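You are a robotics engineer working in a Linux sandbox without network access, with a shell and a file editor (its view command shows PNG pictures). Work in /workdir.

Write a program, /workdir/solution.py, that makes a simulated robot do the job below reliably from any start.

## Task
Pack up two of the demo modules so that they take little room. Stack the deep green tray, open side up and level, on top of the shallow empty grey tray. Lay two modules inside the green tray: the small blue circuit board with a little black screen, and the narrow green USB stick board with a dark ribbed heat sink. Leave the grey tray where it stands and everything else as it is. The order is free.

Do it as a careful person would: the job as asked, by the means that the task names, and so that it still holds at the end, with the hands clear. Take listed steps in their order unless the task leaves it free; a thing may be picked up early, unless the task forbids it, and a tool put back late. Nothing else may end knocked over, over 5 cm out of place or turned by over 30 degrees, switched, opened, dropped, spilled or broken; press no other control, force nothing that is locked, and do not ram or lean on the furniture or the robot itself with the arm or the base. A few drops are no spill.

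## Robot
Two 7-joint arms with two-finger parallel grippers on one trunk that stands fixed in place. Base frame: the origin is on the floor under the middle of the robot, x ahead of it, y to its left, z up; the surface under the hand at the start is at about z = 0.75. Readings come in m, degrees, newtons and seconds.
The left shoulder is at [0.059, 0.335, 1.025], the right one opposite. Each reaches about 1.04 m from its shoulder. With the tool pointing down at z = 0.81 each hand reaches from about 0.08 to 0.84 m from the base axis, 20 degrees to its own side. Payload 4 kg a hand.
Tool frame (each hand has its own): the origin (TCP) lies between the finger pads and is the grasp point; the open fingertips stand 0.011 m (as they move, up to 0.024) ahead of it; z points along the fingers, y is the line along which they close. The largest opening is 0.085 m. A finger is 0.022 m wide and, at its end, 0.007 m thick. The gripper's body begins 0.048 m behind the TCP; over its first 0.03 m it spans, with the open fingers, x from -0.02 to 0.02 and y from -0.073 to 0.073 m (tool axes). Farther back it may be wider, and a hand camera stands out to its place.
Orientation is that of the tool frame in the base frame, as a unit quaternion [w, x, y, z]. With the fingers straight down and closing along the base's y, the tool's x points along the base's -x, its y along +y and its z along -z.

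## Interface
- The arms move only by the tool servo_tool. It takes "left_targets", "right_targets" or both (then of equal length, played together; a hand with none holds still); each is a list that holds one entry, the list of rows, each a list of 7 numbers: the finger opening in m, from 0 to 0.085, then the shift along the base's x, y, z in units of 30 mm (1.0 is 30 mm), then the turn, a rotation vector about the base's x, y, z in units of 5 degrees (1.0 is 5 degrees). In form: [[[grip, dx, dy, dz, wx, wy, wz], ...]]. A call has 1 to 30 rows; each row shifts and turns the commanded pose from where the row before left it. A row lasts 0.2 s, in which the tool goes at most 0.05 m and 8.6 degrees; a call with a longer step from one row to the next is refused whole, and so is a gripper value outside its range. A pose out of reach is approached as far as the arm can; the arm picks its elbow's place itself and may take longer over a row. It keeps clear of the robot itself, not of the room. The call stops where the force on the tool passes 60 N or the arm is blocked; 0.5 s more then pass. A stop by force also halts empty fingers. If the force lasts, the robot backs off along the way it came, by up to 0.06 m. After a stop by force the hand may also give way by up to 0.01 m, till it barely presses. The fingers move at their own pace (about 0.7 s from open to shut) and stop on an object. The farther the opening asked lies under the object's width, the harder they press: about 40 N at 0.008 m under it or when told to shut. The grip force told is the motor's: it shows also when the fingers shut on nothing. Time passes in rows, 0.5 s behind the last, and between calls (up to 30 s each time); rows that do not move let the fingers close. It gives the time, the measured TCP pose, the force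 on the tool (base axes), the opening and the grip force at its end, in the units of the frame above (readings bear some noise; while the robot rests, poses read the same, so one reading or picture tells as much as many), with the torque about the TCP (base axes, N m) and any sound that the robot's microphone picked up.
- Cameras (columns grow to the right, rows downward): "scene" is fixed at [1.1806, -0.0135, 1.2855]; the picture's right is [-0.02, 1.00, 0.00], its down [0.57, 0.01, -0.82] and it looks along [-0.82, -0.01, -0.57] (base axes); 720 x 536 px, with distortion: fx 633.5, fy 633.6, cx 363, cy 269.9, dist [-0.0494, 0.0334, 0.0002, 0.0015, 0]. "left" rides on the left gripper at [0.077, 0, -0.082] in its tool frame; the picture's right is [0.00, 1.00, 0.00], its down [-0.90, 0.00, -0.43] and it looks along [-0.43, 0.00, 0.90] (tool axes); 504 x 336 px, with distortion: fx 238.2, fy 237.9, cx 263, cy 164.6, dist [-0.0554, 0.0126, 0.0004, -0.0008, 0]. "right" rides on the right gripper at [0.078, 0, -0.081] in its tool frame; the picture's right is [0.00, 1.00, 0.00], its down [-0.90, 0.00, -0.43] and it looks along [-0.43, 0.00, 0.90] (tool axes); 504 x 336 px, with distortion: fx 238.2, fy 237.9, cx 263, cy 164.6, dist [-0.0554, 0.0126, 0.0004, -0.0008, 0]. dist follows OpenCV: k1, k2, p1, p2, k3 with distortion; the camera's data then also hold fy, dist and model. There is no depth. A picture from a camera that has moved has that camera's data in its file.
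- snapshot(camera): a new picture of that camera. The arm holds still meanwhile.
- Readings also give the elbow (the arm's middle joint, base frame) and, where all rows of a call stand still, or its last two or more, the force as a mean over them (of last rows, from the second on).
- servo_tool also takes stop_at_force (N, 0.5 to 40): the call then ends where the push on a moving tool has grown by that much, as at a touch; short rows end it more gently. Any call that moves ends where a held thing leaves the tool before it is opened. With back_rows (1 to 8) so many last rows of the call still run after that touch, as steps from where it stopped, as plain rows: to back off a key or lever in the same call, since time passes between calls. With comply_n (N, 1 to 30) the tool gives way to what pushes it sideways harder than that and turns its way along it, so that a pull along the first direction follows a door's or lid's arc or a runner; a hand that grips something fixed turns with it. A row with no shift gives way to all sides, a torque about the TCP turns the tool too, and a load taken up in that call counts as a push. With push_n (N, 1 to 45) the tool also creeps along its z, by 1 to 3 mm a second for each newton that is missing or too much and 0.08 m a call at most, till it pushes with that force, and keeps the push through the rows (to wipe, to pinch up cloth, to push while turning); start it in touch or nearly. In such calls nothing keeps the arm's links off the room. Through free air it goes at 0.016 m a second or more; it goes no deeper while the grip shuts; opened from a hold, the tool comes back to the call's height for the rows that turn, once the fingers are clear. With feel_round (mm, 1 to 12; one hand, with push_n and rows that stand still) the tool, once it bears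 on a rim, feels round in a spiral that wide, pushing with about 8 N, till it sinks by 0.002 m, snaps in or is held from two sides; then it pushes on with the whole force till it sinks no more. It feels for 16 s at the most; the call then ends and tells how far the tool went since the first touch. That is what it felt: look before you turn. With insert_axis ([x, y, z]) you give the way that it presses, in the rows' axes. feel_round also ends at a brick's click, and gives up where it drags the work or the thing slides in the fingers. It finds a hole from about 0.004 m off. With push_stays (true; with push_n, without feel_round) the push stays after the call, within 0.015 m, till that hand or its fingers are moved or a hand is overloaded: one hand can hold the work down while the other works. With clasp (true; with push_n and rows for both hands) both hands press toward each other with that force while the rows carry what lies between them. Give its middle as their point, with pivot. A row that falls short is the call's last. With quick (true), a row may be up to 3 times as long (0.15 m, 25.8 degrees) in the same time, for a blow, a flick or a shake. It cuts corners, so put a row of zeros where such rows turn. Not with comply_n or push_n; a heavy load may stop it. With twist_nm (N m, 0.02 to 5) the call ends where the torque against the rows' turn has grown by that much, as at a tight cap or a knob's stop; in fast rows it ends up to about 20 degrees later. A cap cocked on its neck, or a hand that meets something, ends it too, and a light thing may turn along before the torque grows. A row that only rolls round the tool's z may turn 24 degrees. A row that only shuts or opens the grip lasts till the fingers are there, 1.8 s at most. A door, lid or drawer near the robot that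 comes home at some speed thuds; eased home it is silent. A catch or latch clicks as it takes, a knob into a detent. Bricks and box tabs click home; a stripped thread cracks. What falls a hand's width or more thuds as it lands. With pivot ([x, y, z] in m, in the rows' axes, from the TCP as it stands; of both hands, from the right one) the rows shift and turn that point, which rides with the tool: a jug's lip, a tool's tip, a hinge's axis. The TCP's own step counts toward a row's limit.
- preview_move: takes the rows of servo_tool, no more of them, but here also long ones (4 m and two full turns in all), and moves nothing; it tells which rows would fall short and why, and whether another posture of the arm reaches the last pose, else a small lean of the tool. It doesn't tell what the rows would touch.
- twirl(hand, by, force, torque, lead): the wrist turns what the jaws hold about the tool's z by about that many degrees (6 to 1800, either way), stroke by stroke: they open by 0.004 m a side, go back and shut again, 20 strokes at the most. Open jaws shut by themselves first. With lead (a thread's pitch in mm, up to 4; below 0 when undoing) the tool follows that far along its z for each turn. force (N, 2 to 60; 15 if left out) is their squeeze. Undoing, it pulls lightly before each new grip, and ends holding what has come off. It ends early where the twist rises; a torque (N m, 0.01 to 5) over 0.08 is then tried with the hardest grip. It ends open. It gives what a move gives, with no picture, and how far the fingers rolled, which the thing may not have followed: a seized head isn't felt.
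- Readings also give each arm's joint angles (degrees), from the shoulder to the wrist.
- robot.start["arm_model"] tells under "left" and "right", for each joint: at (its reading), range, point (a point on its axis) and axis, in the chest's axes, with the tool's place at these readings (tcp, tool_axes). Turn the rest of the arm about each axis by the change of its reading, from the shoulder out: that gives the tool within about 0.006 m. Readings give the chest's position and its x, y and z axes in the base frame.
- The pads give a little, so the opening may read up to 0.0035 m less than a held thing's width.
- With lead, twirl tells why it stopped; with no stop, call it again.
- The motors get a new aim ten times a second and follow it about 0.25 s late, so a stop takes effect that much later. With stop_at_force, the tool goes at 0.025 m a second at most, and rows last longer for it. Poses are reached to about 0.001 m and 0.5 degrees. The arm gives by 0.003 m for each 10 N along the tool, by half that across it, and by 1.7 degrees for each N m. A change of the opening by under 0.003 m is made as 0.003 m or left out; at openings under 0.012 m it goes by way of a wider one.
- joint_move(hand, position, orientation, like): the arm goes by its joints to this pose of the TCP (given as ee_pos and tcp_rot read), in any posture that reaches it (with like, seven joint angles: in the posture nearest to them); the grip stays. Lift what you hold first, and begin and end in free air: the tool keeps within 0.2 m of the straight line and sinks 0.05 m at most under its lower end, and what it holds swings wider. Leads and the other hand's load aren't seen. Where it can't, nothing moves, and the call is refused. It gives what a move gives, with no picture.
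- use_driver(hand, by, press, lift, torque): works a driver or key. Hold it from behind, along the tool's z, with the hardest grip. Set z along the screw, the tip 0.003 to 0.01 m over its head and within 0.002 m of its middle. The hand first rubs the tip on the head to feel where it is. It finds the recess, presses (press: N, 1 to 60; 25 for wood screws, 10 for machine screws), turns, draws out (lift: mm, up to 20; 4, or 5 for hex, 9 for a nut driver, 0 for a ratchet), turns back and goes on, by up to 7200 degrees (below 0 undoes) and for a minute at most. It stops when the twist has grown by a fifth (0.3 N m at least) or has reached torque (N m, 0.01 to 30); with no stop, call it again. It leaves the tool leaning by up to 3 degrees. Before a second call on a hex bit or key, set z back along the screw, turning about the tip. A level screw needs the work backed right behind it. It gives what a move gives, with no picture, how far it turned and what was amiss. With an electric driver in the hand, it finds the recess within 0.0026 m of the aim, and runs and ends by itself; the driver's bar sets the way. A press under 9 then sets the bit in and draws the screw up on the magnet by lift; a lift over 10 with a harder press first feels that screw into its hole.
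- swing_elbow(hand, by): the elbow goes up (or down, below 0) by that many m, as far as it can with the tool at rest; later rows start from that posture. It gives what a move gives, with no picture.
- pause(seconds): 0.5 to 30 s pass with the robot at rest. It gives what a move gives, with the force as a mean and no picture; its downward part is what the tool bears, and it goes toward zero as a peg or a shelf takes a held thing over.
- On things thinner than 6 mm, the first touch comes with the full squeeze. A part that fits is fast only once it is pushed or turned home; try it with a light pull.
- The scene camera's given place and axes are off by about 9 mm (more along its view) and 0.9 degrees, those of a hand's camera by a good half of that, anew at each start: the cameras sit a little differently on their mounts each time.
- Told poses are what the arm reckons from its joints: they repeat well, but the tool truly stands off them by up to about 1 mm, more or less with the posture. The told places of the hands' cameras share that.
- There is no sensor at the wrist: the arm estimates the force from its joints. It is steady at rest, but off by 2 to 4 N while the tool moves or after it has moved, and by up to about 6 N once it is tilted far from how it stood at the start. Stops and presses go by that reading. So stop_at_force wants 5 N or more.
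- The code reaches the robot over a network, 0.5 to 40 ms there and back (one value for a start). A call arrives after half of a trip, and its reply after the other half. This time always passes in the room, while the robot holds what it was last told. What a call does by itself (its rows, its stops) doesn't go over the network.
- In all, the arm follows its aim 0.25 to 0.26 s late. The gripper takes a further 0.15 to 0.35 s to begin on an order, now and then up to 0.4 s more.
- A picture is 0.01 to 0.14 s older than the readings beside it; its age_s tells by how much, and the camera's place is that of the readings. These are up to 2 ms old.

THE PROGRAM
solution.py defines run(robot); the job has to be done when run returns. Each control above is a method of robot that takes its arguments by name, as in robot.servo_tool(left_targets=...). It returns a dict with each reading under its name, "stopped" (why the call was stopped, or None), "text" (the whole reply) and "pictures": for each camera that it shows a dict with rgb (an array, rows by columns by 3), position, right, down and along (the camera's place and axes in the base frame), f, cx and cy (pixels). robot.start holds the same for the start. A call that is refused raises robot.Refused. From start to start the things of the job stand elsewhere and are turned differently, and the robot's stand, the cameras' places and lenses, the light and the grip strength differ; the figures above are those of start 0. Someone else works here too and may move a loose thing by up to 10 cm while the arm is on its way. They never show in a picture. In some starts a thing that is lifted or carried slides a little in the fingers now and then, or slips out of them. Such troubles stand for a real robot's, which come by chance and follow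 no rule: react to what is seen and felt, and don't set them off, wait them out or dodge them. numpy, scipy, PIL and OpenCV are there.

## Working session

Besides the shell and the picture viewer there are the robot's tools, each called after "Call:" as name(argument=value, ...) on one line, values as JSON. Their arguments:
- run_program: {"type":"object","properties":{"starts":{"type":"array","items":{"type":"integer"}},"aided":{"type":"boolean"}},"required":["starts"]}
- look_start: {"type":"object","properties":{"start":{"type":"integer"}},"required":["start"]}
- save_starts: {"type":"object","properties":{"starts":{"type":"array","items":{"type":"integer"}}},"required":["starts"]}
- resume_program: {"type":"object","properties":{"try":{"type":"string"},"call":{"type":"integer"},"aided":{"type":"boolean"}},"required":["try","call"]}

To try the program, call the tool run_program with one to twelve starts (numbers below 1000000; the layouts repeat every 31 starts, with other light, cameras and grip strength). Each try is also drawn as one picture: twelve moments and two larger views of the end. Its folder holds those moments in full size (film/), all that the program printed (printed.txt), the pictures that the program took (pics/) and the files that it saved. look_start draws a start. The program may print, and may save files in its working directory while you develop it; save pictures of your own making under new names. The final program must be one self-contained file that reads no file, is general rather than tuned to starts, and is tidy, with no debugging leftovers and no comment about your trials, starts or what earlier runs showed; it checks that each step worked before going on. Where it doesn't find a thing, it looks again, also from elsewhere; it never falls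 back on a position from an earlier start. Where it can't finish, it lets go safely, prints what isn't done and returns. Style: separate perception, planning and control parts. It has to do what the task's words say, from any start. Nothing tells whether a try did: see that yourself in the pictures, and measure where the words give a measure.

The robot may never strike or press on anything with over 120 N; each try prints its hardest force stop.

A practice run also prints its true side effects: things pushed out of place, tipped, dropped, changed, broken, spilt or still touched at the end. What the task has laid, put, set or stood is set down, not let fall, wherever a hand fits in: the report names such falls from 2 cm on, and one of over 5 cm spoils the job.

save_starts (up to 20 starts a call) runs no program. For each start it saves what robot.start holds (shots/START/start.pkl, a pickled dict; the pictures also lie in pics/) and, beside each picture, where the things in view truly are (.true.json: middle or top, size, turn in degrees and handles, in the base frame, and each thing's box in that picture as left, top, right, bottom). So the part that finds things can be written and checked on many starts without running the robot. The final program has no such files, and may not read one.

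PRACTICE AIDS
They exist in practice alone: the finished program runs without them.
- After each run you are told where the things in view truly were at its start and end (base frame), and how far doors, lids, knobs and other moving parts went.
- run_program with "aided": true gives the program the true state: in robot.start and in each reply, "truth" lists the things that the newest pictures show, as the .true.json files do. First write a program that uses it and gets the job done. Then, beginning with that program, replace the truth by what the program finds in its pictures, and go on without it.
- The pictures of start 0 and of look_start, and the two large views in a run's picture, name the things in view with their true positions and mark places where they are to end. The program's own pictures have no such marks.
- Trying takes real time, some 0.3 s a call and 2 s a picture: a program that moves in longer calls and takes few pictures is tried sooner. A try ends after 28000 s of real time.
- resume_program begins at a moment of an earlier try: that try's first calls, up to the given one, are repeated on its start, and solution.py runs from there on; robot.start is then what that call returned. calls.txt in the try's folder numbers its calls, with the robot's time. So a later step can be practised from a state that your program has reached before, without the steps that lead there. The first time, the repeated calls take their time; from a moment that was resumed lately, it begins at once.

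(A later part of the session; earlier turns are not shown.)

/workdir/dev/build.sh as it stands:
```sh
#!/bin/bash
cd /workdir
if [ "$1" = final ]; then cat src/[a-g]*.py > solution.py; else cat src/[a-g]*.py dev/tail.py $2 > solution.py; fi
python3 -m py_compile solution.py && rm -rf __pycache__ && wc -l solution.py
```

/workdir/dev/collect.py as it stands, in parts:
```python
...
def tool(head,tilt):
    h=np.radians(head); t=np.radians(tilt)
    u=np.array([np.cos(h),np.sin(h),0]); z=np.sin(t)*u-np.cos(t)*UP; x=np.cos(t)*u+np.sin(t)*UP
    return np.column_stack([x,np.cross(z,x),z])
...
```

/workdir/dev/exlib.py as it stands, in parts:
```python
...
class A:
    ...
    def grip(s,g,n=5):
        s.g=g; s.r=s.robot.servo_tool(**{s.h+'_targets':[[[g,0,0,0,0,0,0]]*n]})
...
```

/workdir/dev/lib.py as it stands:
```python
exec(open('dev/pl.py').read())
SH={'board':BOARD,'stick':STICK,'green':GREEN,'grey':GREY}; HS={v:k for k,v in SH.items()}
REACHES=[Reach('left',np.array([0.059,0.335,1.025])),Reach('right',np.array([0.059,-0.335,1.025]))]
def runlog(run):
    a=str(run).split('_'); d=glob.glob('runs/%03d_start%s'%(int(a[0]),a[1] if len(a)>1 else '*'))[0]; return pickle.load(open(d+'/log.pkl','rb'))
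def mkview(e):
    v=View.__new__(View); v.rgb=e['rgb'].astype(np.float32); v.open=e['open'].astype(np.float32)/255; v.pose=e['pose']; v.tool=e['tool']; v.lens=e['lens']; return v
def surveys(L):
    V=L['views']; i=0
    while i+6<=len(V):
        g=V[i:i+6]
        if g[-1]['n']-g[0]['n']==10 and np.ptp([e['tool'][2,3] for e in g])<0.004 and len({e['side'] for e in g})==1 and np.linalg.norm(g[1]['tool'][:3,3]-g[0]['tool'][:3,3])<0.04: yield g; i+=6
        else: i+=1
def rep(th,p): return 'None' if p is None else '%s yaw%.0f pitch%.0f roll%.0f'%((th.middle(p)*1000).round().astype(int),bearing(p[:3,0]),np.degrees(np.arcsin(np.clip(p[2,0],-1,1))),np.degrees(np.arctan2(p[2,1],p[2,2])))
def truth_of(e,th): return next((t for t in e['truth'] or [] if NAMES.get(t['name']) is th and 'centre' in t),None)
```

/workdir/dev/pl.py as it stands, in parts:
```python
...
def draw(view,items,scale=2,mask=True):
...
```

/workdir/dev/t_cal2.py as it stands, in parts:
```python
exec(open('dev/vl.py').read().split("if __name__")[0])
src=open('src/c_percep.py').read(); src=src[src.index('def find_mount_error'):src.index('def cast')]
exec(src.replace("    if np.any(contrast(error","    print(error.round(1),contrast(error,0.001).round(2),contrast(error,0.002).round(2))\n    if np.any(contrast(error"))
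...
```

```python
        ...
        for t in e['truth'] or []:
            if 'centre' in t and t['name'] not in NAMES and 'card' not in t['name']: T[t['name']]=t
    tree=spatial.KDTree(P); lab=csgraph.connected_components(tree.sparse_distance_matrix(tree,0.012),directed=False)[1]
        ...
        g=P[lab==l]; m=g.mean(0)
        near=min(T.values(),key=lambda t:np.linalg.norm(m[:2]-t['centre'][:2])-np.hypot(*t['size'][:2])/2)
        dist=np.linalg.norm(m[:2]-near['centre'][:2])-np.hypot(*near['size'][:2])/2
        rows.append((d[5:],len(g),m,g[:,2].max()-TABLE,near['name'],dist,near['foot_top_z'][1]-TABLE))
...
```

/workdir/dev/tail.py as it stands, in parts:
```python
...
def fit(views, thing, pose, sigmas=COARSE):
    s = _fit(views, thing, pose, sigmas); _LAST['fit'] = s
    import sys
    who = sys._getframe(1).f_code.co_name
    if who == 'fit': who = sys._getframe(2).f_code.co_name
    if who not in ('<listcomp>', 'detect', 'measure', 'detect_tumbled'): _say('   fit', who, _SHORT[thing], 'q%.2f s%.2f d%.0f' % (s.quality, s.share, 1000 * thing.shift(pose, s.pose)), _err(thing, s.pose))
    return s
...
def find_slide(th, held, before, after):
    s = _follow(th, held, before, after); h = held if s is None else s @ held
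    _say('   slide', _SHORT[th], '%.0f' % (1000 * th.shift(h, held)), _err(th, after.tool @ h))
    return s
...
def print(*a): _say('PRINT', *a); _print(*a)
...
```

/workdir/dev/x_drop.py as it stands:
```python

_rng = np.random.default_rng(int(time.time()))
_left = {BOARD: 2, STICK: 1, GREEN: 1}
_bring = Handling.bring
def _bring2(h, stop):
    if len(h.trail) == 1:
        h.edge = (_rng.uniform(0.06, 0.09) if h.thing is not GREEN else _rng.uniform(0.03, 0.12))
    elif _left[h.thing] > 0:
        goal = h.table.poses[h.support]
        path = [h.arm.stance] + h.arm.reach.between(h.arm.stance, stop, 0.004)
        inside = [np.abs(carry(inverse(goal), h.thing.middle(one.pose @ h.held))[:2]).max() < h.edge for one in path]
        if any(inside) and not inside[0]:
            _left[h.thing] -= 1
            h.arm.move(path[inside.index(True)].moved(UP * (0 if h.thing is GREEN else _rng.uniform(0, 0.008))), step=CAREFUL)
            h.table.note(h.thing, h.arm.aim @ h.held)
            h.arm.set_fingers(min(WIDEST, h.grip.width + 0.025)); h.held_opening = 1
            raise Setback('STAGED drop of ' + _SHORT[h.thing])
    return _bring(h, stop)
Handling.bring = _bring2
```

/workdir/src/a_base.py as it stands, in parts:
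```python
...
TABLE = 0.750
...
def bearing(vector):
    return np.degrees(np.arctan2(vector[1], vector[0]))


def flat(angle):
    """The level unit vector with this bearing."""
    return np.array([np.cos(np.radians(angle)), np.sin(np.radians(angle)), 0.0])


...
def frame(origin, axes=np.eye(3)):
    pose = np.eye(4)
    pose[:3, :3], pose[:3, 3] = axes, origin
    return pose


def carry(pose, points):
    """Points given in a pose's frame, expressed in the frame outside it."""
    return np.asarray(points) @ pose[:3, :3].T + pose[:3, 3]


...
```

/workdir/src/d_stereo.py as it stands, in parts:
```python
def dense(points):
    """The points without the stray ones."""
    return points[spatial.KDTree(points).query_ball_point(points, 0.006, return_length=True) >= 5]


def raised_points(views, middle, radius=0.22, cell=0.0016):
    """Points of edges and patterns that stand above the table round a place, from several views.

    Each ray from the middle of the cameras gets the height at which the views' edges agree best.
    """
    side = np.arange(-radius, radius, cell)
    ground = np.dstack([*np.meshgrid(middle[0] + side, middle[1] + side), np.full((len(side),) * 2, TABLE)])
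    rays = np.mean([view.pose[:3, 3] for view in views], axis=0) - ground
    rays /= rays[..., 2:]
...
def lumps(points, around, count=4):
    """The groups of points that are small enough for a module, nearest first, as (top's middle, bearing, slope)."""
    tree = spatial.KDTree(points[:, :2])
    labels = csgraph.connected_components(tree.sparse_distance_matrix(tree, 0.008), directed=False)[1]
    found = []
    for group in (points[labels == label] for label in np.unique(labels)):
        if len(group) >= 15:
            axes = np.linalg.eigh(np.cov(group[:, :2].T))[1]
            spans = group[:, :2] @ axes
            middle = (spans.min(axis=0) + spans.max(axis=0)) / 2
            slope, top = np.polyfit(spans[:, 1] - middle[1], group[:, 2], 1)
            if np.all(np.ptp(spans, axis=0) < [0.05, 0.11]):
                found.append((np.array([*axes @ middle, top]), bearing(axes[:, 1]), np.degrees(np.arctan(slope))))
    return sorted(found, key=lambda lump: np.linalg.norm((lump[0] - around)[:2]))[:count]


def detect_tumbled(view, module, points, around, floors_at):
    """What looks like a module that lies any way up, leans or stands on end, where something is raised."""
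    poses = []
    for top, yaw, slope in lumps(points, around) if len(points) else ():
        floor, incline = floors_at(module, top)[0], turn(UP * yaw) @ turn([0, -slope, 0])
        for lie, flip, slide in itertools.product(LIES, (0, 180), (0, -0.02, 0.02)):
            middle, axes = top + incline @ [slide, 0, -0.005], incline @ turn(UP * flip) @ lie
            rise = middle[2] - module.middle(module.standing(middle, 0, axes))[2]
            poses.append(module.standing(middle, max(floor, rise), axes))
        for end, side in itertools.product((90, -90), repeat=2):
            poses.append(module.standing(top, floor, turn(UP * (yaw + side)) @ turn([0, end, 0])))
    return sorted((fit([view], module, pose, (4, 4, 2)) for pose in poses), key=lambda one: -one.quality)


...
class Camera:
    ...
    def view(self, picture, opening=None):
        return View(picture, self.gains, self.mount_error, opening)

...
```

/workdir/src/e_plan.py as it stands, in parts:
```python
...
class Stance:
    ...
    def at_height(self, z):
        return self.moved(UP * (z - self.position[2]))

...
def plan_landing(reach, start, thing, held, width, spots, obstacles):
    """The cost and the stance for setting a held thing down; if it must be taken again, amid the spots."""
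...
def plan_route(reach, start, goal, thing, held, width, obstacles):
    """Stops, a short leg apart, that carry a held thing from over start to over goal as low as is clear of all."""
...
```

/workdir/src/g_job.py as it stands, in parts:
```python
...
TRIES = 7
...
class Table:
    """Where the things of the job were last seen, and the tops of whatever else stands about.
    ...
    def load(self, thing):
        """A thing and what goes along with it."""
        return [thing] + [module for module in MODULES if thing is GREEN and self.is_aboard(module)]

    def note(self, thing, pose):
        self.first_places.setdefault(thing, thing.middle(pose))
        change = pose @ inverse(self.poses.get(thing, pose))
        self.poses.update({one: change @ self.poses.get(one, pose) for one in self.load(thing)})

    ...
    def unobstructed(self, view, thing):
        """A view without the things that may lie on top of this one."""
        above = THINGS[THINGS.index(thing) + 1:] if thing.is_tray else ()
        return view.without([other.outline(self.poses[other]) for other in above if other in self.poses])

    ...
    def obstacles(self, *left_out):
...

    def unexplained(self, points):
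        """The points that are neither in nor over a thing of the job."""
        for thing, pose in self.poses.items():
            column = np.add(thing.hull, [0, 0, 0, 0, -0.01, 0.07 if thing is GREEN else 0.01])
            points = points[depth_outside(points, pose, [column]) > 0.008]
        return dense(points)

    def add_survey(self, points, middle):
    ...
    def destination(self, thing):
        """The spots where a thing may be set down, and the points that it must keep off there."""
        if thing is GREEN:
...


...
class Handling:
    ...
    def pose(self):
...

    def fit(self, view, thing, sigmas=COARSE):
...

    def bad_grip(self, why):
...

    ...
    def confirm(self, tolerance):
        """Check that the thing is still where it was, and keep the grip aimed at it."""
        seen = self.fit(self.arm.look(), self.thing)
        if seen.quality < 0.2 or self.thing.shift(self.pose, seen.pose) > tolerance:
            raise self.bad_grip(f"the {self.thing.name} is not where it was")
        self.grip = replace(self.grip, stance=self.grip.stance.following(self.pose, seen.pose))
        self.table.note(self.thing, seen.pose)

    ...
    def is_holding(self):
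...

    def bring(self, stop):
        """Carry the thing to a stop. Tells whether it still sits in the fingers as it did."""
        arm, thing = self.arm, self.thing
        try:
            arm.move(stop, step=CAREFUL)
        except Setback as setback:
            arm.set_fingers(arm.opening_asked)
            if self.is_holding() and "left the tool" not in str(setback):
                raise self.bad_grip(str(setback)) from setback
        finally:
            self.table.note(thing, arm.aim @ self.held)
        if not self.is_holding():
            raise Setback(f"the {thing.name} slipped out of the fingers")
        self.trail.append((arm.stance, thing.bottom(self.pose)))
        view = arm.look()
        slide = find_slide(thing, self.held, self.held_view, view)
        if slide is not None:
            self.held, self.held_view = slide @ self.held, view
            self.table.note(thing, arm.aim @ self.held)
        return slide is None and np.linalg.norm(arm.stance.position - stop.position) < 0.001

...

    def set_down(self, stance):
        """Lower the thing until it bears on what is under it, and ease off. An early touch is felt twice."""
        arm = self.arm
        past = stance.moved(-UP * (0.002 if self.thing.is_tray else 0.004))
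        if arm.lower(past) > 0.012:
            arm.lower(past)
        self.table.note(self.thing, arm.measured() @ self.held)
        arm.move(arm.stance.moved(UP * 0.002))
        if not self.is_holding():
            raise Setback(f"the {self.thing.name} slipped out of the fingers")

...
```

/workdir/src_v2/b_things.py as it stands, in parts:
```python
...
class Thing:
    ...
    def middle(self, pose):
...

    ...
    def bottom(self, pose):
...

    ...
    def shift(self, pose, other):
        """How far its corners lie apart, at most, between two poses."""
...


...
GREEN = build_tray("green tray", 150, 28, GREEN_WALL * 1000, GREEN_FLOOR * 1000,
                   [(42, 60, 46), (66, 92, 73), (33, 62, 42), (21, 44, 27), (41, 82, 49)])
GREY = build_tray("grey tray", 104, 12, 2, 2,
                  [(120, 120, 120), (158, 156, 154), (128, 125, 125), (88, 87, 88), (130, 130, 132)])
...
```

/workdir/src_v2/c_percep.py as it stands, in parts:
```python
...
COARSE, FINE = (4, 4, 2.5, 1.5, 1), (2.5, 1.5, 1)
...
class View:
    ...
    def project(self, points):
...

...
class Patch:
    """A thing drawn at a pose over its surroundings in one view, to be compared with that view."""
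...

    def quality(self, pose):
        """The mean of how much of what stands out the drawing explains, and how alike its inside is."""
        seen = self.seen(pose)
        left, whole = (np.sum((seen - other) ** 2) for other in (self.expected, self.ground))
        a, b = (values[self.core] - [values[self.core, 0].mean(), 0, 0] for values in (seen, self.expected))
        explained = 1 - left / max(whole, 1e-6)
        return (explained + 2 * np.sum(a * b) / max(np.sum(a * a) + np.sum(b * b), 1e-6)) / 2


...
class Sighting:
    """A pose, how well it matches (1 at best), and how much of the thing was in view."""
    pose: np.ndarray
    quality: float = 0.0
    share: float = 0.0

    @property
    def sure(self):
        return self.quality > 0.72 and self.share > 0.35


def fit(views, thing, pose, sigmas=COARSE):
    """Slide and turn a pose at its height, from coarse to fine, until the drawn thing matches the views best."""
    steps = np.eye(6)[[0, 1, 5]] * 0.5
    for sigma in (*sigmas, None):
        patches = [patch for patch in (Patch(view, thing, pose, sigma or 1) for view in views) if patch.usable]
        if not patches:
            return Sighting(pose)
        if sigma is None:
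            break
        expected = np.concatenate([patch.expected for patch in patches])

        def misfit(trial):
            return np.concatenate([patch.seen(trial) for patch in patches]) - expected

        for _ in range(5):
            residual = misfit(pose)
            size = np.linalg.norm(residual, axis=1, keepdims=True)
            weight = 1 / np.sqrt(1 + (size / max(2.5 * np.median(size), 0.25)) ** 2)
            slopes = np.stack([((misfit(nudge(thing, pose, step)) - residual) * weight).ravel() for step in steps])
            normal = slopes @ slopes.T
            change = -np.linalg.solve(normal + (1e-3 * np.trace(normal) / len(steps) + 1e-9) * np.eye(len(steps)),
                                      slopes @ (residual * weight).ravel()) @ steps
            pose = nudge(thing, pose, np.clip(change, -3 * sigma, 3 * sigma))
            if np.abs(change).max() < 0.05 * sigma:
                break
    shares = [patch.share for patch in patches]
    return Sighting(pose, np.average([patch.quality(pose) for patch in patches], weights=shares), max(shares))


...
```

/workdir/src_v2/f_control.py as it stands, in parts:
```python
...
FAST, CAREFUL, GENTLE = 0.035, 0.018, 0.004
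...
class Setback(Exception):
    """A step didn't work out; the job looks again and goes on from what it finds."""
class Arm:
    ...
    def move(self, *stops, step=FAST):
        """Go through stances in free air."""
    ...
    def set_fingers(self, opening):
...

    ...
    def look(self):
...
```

```bash
cd /workdir && sed -i "s/if 'centre' in t and t\['name'\] not in NAMES/if 'centre' in t and 'size' in t and t['name'] not in NAMES/; s/np.hypot(\*t\['size'\]\[:2\])/np.linalg.norm(t['size'])/; s/np.hypot(\*near\['size'\]\[:2\])/np.linalg.norm(near['size'])/" dev/t_ghost.py && python3 dev/t_ghost.py
```

```text
020_start24 8 [500 -48 795] h45 black touchscreen wallet d312 top12
022_start24 7 [501 -48 796] h47 black touchscreen wallet d311 top12
022_start24 5 [ 501 -253  805] h55 black touchscreen wallet d319 top12
022_start24 34 [503 -94 802] h55 black touchscreen wallet d301 top12
020_start19 5 [ 503 -241  821] h71 black touchscreen wallet d302 top12
019_start14 16 [511 -91 807] h59 black touchscreen wallet d303 top12
020_start26 16 [ 543 -276  807] h59 black touchscreen wallet d319 top12
020_start20 5 [ 745 -303  766] h19 round power plug d74 top10
020_start26 24 [758  27 823] h73 laminated guide board d160 top2
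020_start20 197 [ 773 -485  764] h25 white charging plug d45 top7
019_start12 13 [864 369 777] h27 laminated guide board d-75 top2
019_start10 35 [870 299 762] h27 laminated guide board d-63 top2
020_start23 48 [871 300 763] h27 laminated guide board d-63 top2
022_start23 77 [871 299 760] h21 laminated guide board d-62 top2
019_start12 137 [897 342 793] h43 laminated guide board d-36 top2
020_start24 41 [913 309 762] h21 laminated guide board d-73 top2
021_start35 57 [913 272 765] h25 laminated guide board d-77 top2
022_start24 41 [913 310 762] h21 laminated guide board d-73 top2
020_start29 54 [914 267 763] h21 laminated guide board d-75 top2
021_start36 20 [915 357 766] h21 laminated guide board d-71 top2
021_start35 9 [915 317 769] h19 laminated guide board d-64 top2
021_start36 5 [916 366 781] h31 laminated guide board d-73 top2
019_start17 7 [916 341 775] h25 laminated guide board d-74 top2
021_start35 21 [916 343 765] h25 laminated guide board d-46 top2
021_start35 5 [916 279 789] h39 laminated guide board d-74 top2
019_start17 6 [916 325 777] h29 laminated guide board d-74 top2
019_start17 19 [917 393 765] h25 laminated guide board d-46 top2
020_start22 6 [922 291 795] h45 laminated guide board d-58 top2
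020_start24 21 [925 293 791] h43 laminated guide board d-56 top2
022_start24 24 [927 294 789] h41 laminated guide board d-55 top2
021_start35 86 [935 246 791] h43 laminated guide board d-48 top2
021_start36 135 [946 344 793] h43 laminated guide board d-37 top2
020_start29 119 [951 245 791] h43 laminated guide board d-34 top2
020_start27 108 [966 268 767] h29 laminated guide board d-73 top2
020_start27 11 [967 317 773] h23 laminated guide board d-63 top2
real sizes [7, 31, 35, 51, 60, 74, 88, 99, 109, 109, 120, 121, 123, 163, 163, 169, 221, 239, 268, 279, 290, 364, 444, 464, 469, 514, 591, 597, 650, 721, 764, 864, 875, 1004, 1490]
{'cased miner', 'grey node computer', 'clear keypad wallet', 'black computer lid', 'black touchscreen wallet'} min x 0.7905702518244483
```

```bash
cd /workdir && cat > dev/t_ghost2.py <<'EOF'
exec(open('dev/lib.py').read())
ims=[]
for key,pt in (('22_24',(503,-94,802)),('20_26',(543,-276,807)),('20_26',(758,27,823)),('19_14',(511,-91,807))):
    L=runlog(key); pt=np.array(pt)/1000; best=None
    for g in surveys(L):
        V=[mkview(e) for e in g]; v=V[0]; mid=v.at_height(v.lens[:2,2][None],TABLE+0.01)[0]
        if np.linalg.norm((mid-pt)[:2])>0.3: continue
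        P=raised_points(V,mid); near=P[np.linalg.norm(P-pt,axis=1)<0.02]
        if len(near) and (best is None or len(near)>len(best[1])): best=(V,near,g[0]['n'])
    if best is None: print(key,'none'); continue
    V,near,n=best; print(key,n,len(near))
    for v in V:
        im=draw(v,[],1,True); uv=v.project(near); c=uv.mean(0).astype(int)
        for p in uv: cv2.circle(im,tuple(p.astype(int).tolist()),0,(0,0,255),-1)
        im=cv2.copyMakeBorder(im,200,200,200,200,cv2.BORDER_CONSTANT,value=(80,0,0)); c=np.clip(c,-140,[640,470])
        ims.append(cv2.resize(im[c[1]+150:c[1]+250,c[0]+150:c[0]+250],(240,240),interpolation=cv2.INTER_CUBIC))
pm(ims,'dev/m1.png',6)
EOF
python3 dev/t_ghost2.py
```

```text
22_24 184 13
20_26 112 15
20_26 66 27
19_14 114 16
```

View /workdir/dev/m1.png

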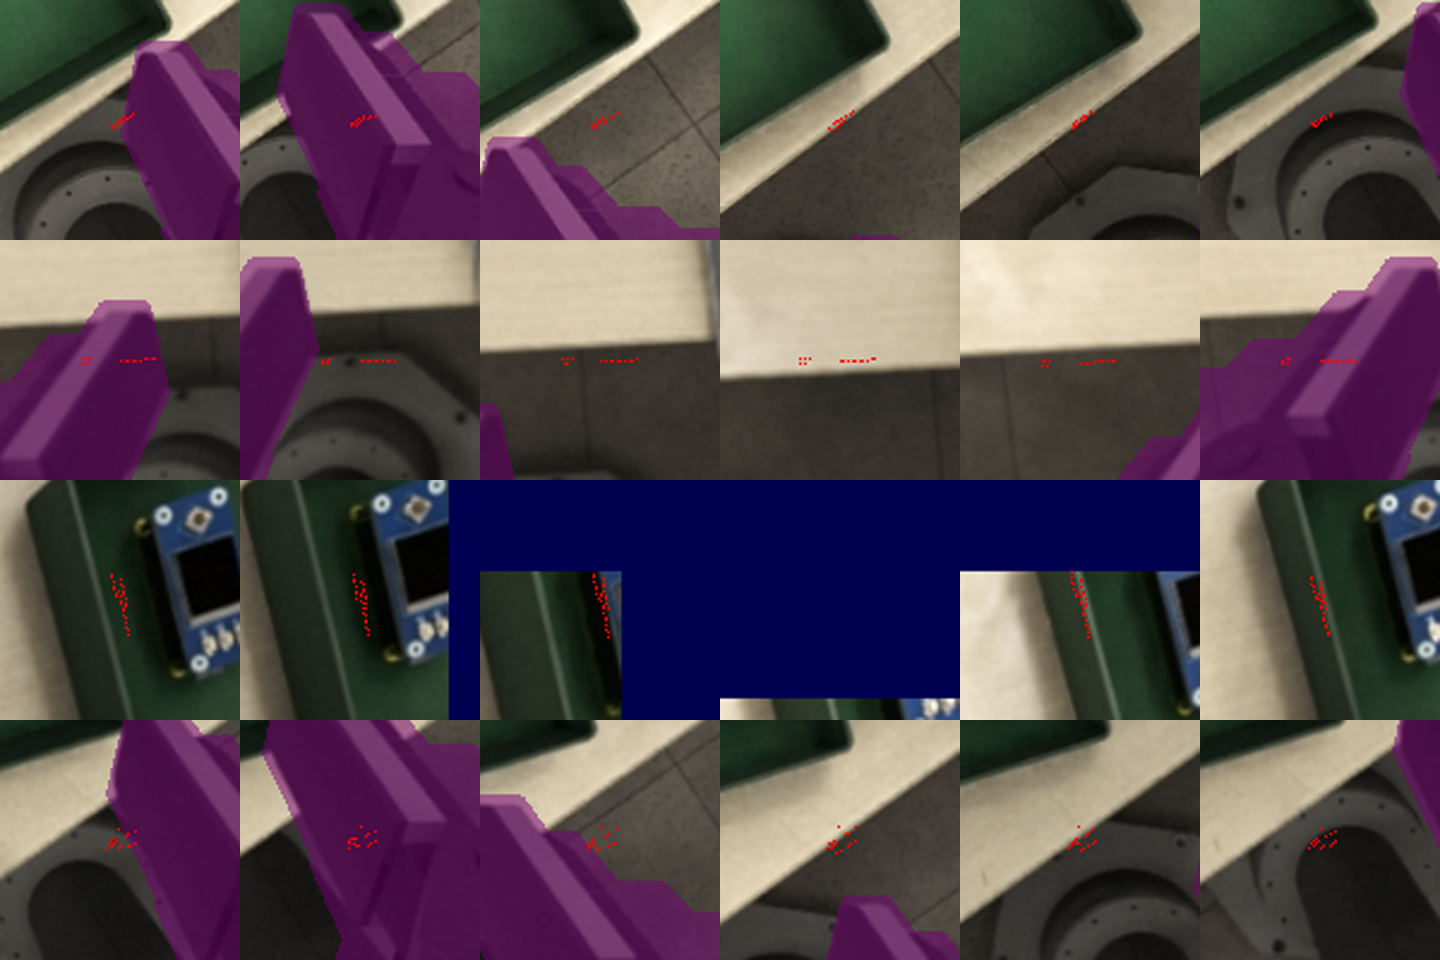

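```bash
cd /workdir && cat > dev/ed.py <<'EOF'
def sub(path, old, new):
    s=open(path).read(); assert s.count(old)==1,(path,old[:60],s.count(old)); open(path,'w').write(s.replace(old,new))
EOF
python3 - <<'EOF'
exec(open('dev/ed.py').read())
sub('src/d_stereo.py','''def raised_points(''','''def groups(points, link):
    """The points in groups that, seen from above, hang together by links of this length."""
    tree = spatial.KDTree(points[:, :2])
    links = tree.sparse_distance_matrix(tree, link, output_type="coo_matrix")
    count, labels = csgraph.connected_components(links, directed=False)
    return [points[labels == label] for label in range(count)]


def solid(points):
    """The points without the small groups high in the air, which are chance matches."""
    return np.concatenate([points[:0]] + [group for group in groups(dense(points), 0.012)
                                          if len(group) > (group[:, 2].min() - TABLE) / 0.001])


def raised_points(''')
sub('src/d_stereo.py','''    tree = spatial.KDTree(points[:, :2])
    labels = csgraph.connected_components(tree.sparse_distance_matrix(tree, 0.008), directed=False)[1]
    found = []
    for group in (points[labels == label] for label in np.unique(labels)):
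''','''    found = []
    for group in groups(points, 0.008):
''')
sub('src/d_stereo.py','in lumps(points, around) if len(points) else ():','in lumps(points, around):')
sub('src/g_job.py','''        return dense(points)
''','''        return solid(points)
''')
EOF
python3 - <<'EOF'
exec(open('dev/lib.py').read())
print(solid(np.zeros((0,3))).shape, lumps(np.zeros((0,3)),np.zeros(3)))
for d in sorted(glob.glob('runs/019_start*')+glob.glob('runs/02*_start*')):
    P=pickle.load(open(d+'/log.pkl','rb'))['clutter']; t=time.time(); Q=solid(P); 
    print(d[5:],len(P),len(Q),'near-high',((Q[:,0]<0.78)&(Q[:,2]>0.78)).sum(),'%.2f'%(time.time()-t),end=' | ')
EOF
```

```text
(0, 3) []
019_start10 897 886 near-high 0 0.00 | 019_start12 449 436 near-high 0 0.00 | 019_start14 1809 1793 near-high 0 0.01 | 019_start15 941 935 near-high 0 0.01 | 019_start17 2868 2855 near-high 0 0.02 | 019_start9 1045 1045 near-high 0 0.01 | 020_start18 1918 1906 near-high 0 0.01 | 020_start19 1214 1204 near-high 0 0.01 | 020_start20 887 875 near-high 0 0.00 | 020_start22 65 59 near-high 0 0.00 | 020_start23 844 844 near-high 0 0.01 | 020_start24 110 90 near-high 0 0.00 | 020_start26 1809 1769 near-high 0 0.01 | 020_start27 1330 1330 near-high 0 0.01 | 020_start29 270 270 near-high 0 0.00 | 021_start34 830 823 near-high 0 0.01 | 021_start35 621 610 near-high 0 0.00 | 021_start36 254 254 near-high 0 0.00 | 021_start37 684 684 near-high 0 0.00 | 022_start18 1985 1985 near-high 0 0.01 | 022_start23 838 838 near-high 0 0.01 | 022_start24 420 374 near-high 0 0.00 | 
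```

```bash
cd /workdir && grep -E "^(18[01]|209|211|214) " runs/022_start24/log.txt | cut -c1-140; python3 dev/vl.py 22_24 3 1.0 181 181p 209p 211 214p 217
```

```text
181 223.5    fit confirm stick q0.03 s0.87 d2 (689 194 759) y92 l180 E(-2 -1 1)-179 T90
181 223.5 PRINT Setback: the USB stick board is not where it was.
181 223.5  inspect green (591 -68 764)
209 255.2    fit confirm stick q0.36 s0.86 d3 (689 194 758) y92 l180 E(-2 -1 0)-179 T90
211 256.5    fit confirm stick q0.36 s0.86 d1 (690 194 758) y92 l180 E(-1 -1 0)-179 T90
214 259.4    fit confirm stick q0.58 s0.72 d1 (690 194 758) y92 l180 E(-1 -1 0)-179 T90
```

View /workdir/dev/m1.png

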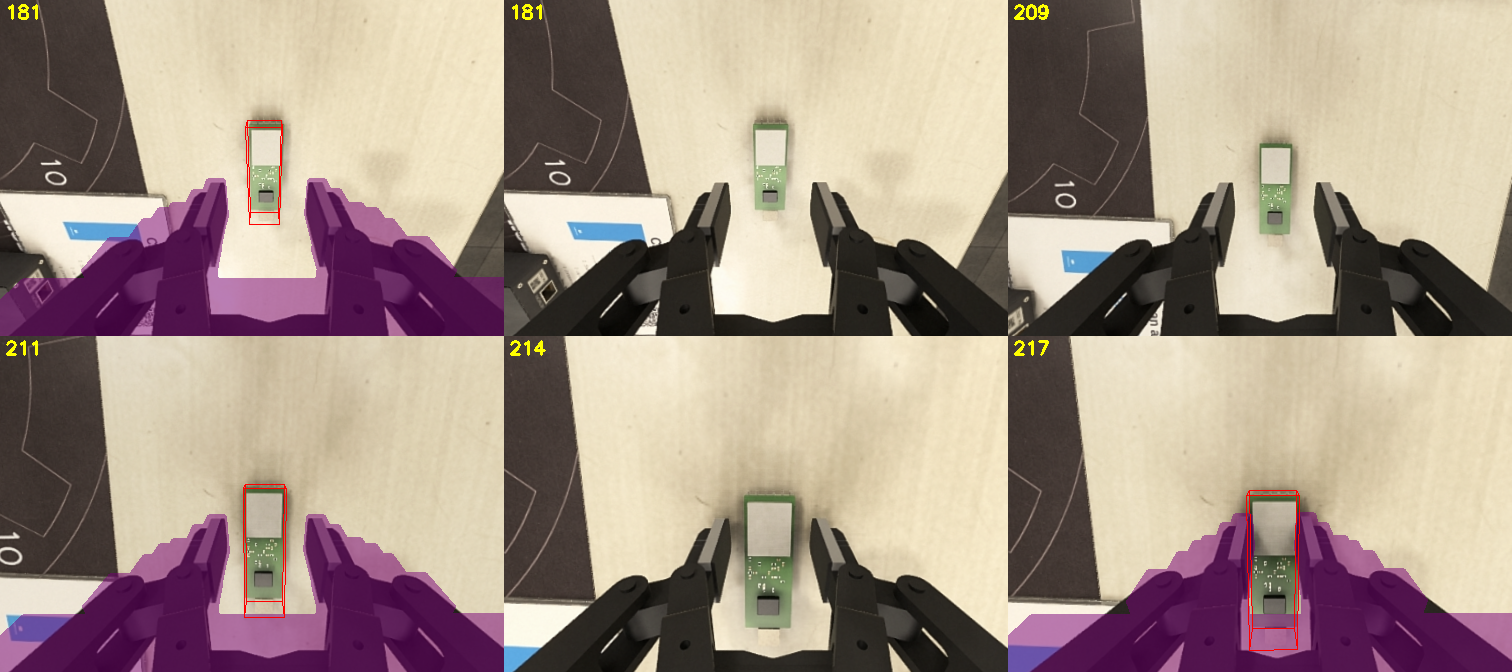

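```bash
cd /workdir && cat > dev/t_conf.py <<'EOF'
exec(open('dev/lib.py').read())
import re
def parts(p,pose):
    seen=p.seen(pose); left,whole=(np.sum((seen-o)**2) for o in (p.expected,p.ground))
    a,b=(v[p.core]-[v[p.core,0].mean(),0,0] for v in (seen,p.expected))
    return 1-left/max(whole,1e-6), 2*np.sum(a*b)/max(np.sum(a*a)+np.sum(b*b),1e-6)
pres=[];absn=[]
rng=np.random.default_rng(0)
for d in sorted(glob.glob('runs/01[6-9]_start*')+glob.glob('runs/02*_start*')):
    L=pickle.load(open(d+'/log.pkl','rb')); E={e['n']:e for e in L['views']}
    for l in open(d+'/log.txt'):
        m=re.match(r'\s*(\d+)\s+\S+\s+fit confirm (stick|board) q(\S+) s\S+ d(\d+)',l)
        if not m: continue
        e=E[int(m[1])]; th=SH[m[2]]; v=mkview(e); pose=e['poses'][m[2]]; t=truth_of(e,th)
        there=t is not None and np.linalg.norm(th.middle(pose)-t['centre'])<0.012
        if float(m[3])<0.6 or not there:
            s=fit([v],th,pose); p=Patch(v,th,s.pose,1)
            print(d[5:],m[1],m[2],'there' if there else 'GONE','q%.2f d%.0f'%(s.quality,1000*th.shift(pose,s.pose)),'expl %.2f alike %.2f'%parts(p,s.pose))
        if rng.random()<0.25:
            q=frame(carry(pose,[0,rng.choice([-1,1])*rng.uniform(0.04,0.06),0])-pose[:3,3]+flat(bearing(v.tool[:3,0]))*0.04)@pose
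            s=fit([v],th,q); p=Patch(v,th,s.pose,1)
            if p.usable and th.shift(q,s.pose)<0.012: absn.append((s.quality,*parts(p,s.pose)))
a=np.array(absn); print(len(a),'empty places that stay put: max',a.max(0).round(2),'95%',np.percentile(a,95,axis=0).round(2))
EOF
python3 dev/t_conf.py
```

```text
016_start16 219 stick GONE q-94.76 d26 expl -189.64 alike 0.13
017_start1 164 board there q0.55 d2 expl 0.37 alike 0.73
017_start1 217 stick there q0.58 d1 expl 0.50 alike 0.67
017_start4 124 stick there q0.59 d1 expl 0.50 alike 0.67
017_start4 162 stick GONE q0.73 d3 expl 0.60 alike 0.86
017_start4 164 stick GONE q0.69 d4 expl 0.53 alike 0.85
017_start4 167 stick GONE q0.65 d3 expl 0.47 alike 0.82
017_start4 199 stick GONE q0.79 d1 expl 0.71 alike 0.86
017_start4 201 stick GONE q0.74 d1 expl 0.65 alike 0.84
017_start4 204 stick GONE q0.70 d2 expl 0.59 alike 0.82
017_start5 304 stick there q0.59 d1 expl 0.52 alike 0.66
017_start6 124 stick there q0.58 d1 expl 0.50 alike 0.66
018_start9 113 stick GONE q-20.53 d23 expl -41.16 alike 0.10
018_start9 148 stick there q0.41 d1 expl 0.27 alike 0.55
018_start9 181 stick there q0.44 d1 expl 0.32 alike 0.56
018_start9 214 stick there q0.45 d1 expl 0.34 alike 0.57
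018_start9 247 stick there q0.47 d1 expl 0.37 alike 0.58
018_start9 280 stick there q0.45 d1 expl 0.34 alike 0.57
019_start10 88 stick there q0.54 d0 expl 0.44 alike 0.64
019_start12 80 stick GONE q-22.59 d44 expl -45.33 alike 0.15
019_start15 84 stick there q0.55 d1 expl 0.45 alike 0.65
019_start9 81 stick GONE q-15.30 d43 expl -30.75 alike 0.16
020_start18 119 stick GONE q-0.14 d13 expl -0.46 alike 0.18
020_start22 86 stick there q0.57 d0 expl 0.50 alike 0.64
020_start23 125 stick there q0.60 d0 expl 0.52 alike 0.68
020_start24 79 stick GONE q-3.44 d14 expl -7.00 alike 0.12
020_start24 112 stick there q0.54 d1 expl 0.43 alike 0.65
020_start24 160 stick there q0.52 d1 expl 0.39 alike 0.66
020_start27 87 stick GONE q-0.90 d17 expl -1.92 alike 0.12
020_start29 81 stick there q0.55 d0 expl 0.46 alike 0.65
021_start34 99 stick GONE q-50.07 d22 expl -100.25 alike 0.11
021_start34 132 stick there q0.57 d1 expl 0.47 alike 0.67
021_start36 98 stick there q0.60 d1 expl 0.51 alike 0.68
022_start18 87 stick there q0.54 d1 expl 0.44 alike 0.64
022_start24 91 board there q0.55 d1 expl 0.42 alike 0.68
022_start24 143 stick there q0.53 d1 expl 0.41 alike 0.66
022_start24 181 stick there q0.04 d2 expl -0.62 alike 0.70
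022_start24 209 stick there q0.36 d3 expl -0.05 alike 0.76
022_start24 211 stick there q0.37 d0 expl 0.03 alike 0.71
022_start24 214 stick there q0.58 d1 expl 0.39 alike 0.78
3 empty places that stay put: max [-0.73 -1.55  0.13] 95% [-1.64 -3.36  0.13]
```

```bash
cd /workdir && python3 - <<'EOF'
exec(open('dev/ed.py').read())
sub('src/c_percep.py','''    def quality(self, pose):
        """The mean of how much of what stands out the drawing explains, and how alike its inside is."""''','''    def scores(self, pose):
        """How much of what stands out the drawing explains, and how alike its inside is; each is 1 at best."""''')
sub('src/c_percep.py','''        explained = 1 - left / max(whole, 1e-6)
        return (explained + 2 * np.sum(a * b) / max(np.sum(a * a) + np.sum(b * b), 1e-6)) / 2
''','''        return 1 - left / max(whole, 1e-6), 2 * np.sum(a * b) / max(np.sum(a * a) + np.sum(b * b), 1e-6)
''')
sub('src/c_percep.py','''    """A pose, how well it matches (1 at best), and how much of the thing was in view."""
    pose: np.ndarray
    quality: float = 0.0
    share: float = 0.0
''','''    """A pose, the scores of its match, and how much of the thing was in view."""
    pose: np.ndarray
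    explained: float = 0.0
    alike: float = 0.0
    share: float = 0.0

    @property
    def quality(self):
        return (self.explained + self.alike) / 2
''')
sub('src/c_percep.py','''    return Sighting(pose, np.average([patch.quality(pose) for patch in patches], weights=shares), max(shares))''','''    return Sighting(pose, *np.average([patch.scores(pose) for patch in patches], axis=0, weights=shares), max(shares))''')
sub('src/g_job.py','if seen.quality < 0.2 or self.thing','if seen.alike < 0.33 or self.thing')
EOF
cat > dev/t_conf.py <<'EOF'
exec(open('dev/lib.py').read())
import re
R={}
for d in sorted(glob.glob('runs/01[7-9]_start*')+glob.glob('runs/02*_start*')):
    L=pickle.load(open(d+'/log.pkl','rb')); E={e['n']:e for e in L['views']}
    for l in open(d+'/log.txt'):
        m=re.match(r'\s*(\d+)\s+\S+\s+fit (confirm|bring|is_support_in_place) (green|grey) ',l)
        if not m: continue
        e=E[int(m[1])]; th=SH[m[3]]; T=Table(); T.poses={SH[k]:p for k,p in e['poses'].items()}
        s=fit([T.unobstructed(mkview(e),th)],th,T.poses[th],() if m[2]!='confirm' else COARSE)
        if m[2]=='confirm' or s.share>0.5: R.setdefault((m[2][:4],m[3]),set()).add((round(s.alike,2),round(s.quality,2),d[5:],m[1]))
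for k,v in R.items(): print(k,len(v),[(float(a),float(b),c,n) for a,b,c,n in sorted(v,key=lambda x:x[k[0]!='conf'])[:5]])
EOF
python3 dev/t_conf.py
```

```text
('brin', 'green') 29 [(0.12, -0.97, '020_start24', '119'), (0.76, 0.83, '019_start10', '46'), (0.79, 0.86, '017_start1', '129'), (0.82, 0.87, '017_start1', '174'), (0.83, 0.88, '017_start1', '84')]
('conf', 'green') 128 [(0.67, 0.75, '017_start7', '307'), (0.71, 0.78, '017_start2', '360'), (0.71, 0.8, '017_start7', '276'), (0.73, 0.79, '017_start7', '305'), (0.76, 0.83, '017_start7', '274')]
('brin', 'grey') 3 [(0.83, 0.84, '020_start24', '211'), (0.84, 0.84, '019_start10', '139'), (0.79, 0.85, '017_start7', '284')]
('is_s', 'green') 4 [(0.86, 0.88, '022_start24', '105'), (0.89, 0.92, '022_start23', '192'), (0.89, 0.93, '022_start18', '105'), (0.94, 0.96, '022_start23', '139')]
```

```bash
cd /workdir && cat > dev/t_sup.py <<'EOF'
exec(open('dev/lib.py').read())
import re
for d in sorted(sum((glob.glob('runs/%03d_start*'%int(r)) for r in sys.argv[1:]),[])):
    L=pickle.load(open(d+'/log.pkl','rb')); E={e['n']:e for e in L['views']}; out=''
    for l in open(d+'/log.txt'):
        if ' route ' in l: out+='\n  '
        m=re.match(r'\s*(\d+)\s+\S+\s+slide (\w+) ',l)
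        if not m: continue
        e=E[int(m[1])]; th=GREY if m[2]=='green' else GREEN; T=Table(); T.poses={SH[k]:p for k,p in e['poses'].items()}
        s=fit([T.unobstructed(mkview(e),th)],th,T.poses[th],())
        out+='%s%.2f/%.2f '%(HS[th][:4] if out.endswith('  ') else '',s.share,s.quality)
    print(d[5:],out)
EOF
python3 dev/t_sup.py 22
```

```text
022_start18 
  gree0.03/0.92 0.10/0.92 0.21/0.94 0.33/0.94 0.43/0.94 
  gree0.00/0.00 0.00/0.00 0.02/0.96 0.14/0.97 0.44/0.97 0.69/0.94 0.55/0.92 
  grey0.00/0.23 0.11/0.72 0.32/0.74 0.45/0.80 0.20/0.54 0.00/0.00 
022_start23 
  
  gree0.12/0.93 0.28/0.95 
  gree0.57/0.95 0.61/0.95 0.75/0.93 0.71/0.94 0.79/0.96 
  gree0.00/0.92 0.00/0.94 0.09/0.96 0.34/0.96 0.68/0.94 0.51/0.92 
  grey0.00/0.00 0.00/0.00 0.00/0.00 0.00/0.00 0.03/0.81 0.25/0.92 0.73/0.90 0.65/0.86 0.17/0.82 0.00/0.00 
022_start24 
  gree0.02/0.79 0.14/0.93 0.37/0.95 0.66/0.95 0.85/0.95 
  gree0.44/0.90 0.48/0.90 0.69/0.93 0.72/0.90 0.72/0.88 
  gree0.00/0.00 
  gree0.00/0.00 0.00/0.00 0.08/0.89 0.25/0.94 0.47/0.95 0.66/0.94 0.50/0.92 
  grey0.08/0.75 0.09/0.76 
  grey0.65/0.85 0.97/0.89 0.93/0.88 0.68/0.92 0.64/0.91 0.40/0.89 0.13/0.83 0.00/0.00 
```

```bash
cd /workdir && python3 - <<'EOF'
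s=open('src/g_job.py').read()
a=s.index('    def bring(self, stop):'); b=s.index('    def set_down(self')
new='''    def has_slid(self, view):
        slide = find_slide(self.thing, self.held, self.held_view, view)
        if slide is not None:
            self.held, self.held_view = slide @ self.held, view
            self.table.note(self.thing, self.arm.aim @ self.held)
        return slide is not None

    def has_support_moved(self, view):
        unmoved = self.fit(view, self.support, sigmas=())
        if unmoved.share < 0.5:
            return False
        seen = self.fit(view, self.support)
        if seen.sure and seen.quality > unmoved.quality + 0.08:
            self.table.note(self.support, seen.pose)
            return True
        if unmoved.quality < 0.55:
            raise Setback(f"the {self.support.name} is not where it was")
        return False

    def bring(self, stop):
        """Carry the thing to a stop and look. Tells whether all is still as planned."""
        arm, arrived = self.arm, True
        try:
            arm.move(stop, step=CAREFUL)
        except Setback as setback:
            arrived = False
            arm.set_fingers(arm.opening_asked)
            if self.is_holding() and "left the tool" not in str(setback):
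                raise self.bad_grip(str(setback)) from setback
        finally:
            self.table.note(self.thing, arm.aim @ self.held)
        if not self.is_holding():
            raise Setback(f"the {self.thing.name} slipped out of the fingers")
        self.trail.append((arm.stance, self.thing.bottom(self.pose)))
        view = arm.look()
        return not any([self.has_slid(view), self.has_support_moved(view)]) and arrived

    def deliver(self):
        """Lift the thing, carry it over its spot and set it down there; plan anew whenever something changes."""
        arm, table, thing = self.arm, self.table, self.thing
        for _ in range(TRIES):
            hold = thing, self.held, self.grip.width
            landing = plan_landing(arm.reach, arm.stance, *hold, *table.destination(thing))[1]
            route = landing and plan_route(arm.reach, arm.stance, landing, *hold, table.obstacles(*table.load(thing)))
            if not route:
                break
            if all(self.bring(stop) for stop in route):
                return self.set_down(landing)
        raise self.bad_grip(f"there is no clear way for the {thing.name}")

'''
open('src/g_job.py','w').write(s[:a]+new+s[b:])
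EOF
sed -i "s/if who not in ('<listcomp>', 'detect'/if who not in ('<listcomp>', '<genexpr>', 'detect'/" dev/tail.py
dev/build.sh dev dev/x_drop.py
```

```text
1800 solution.py
```

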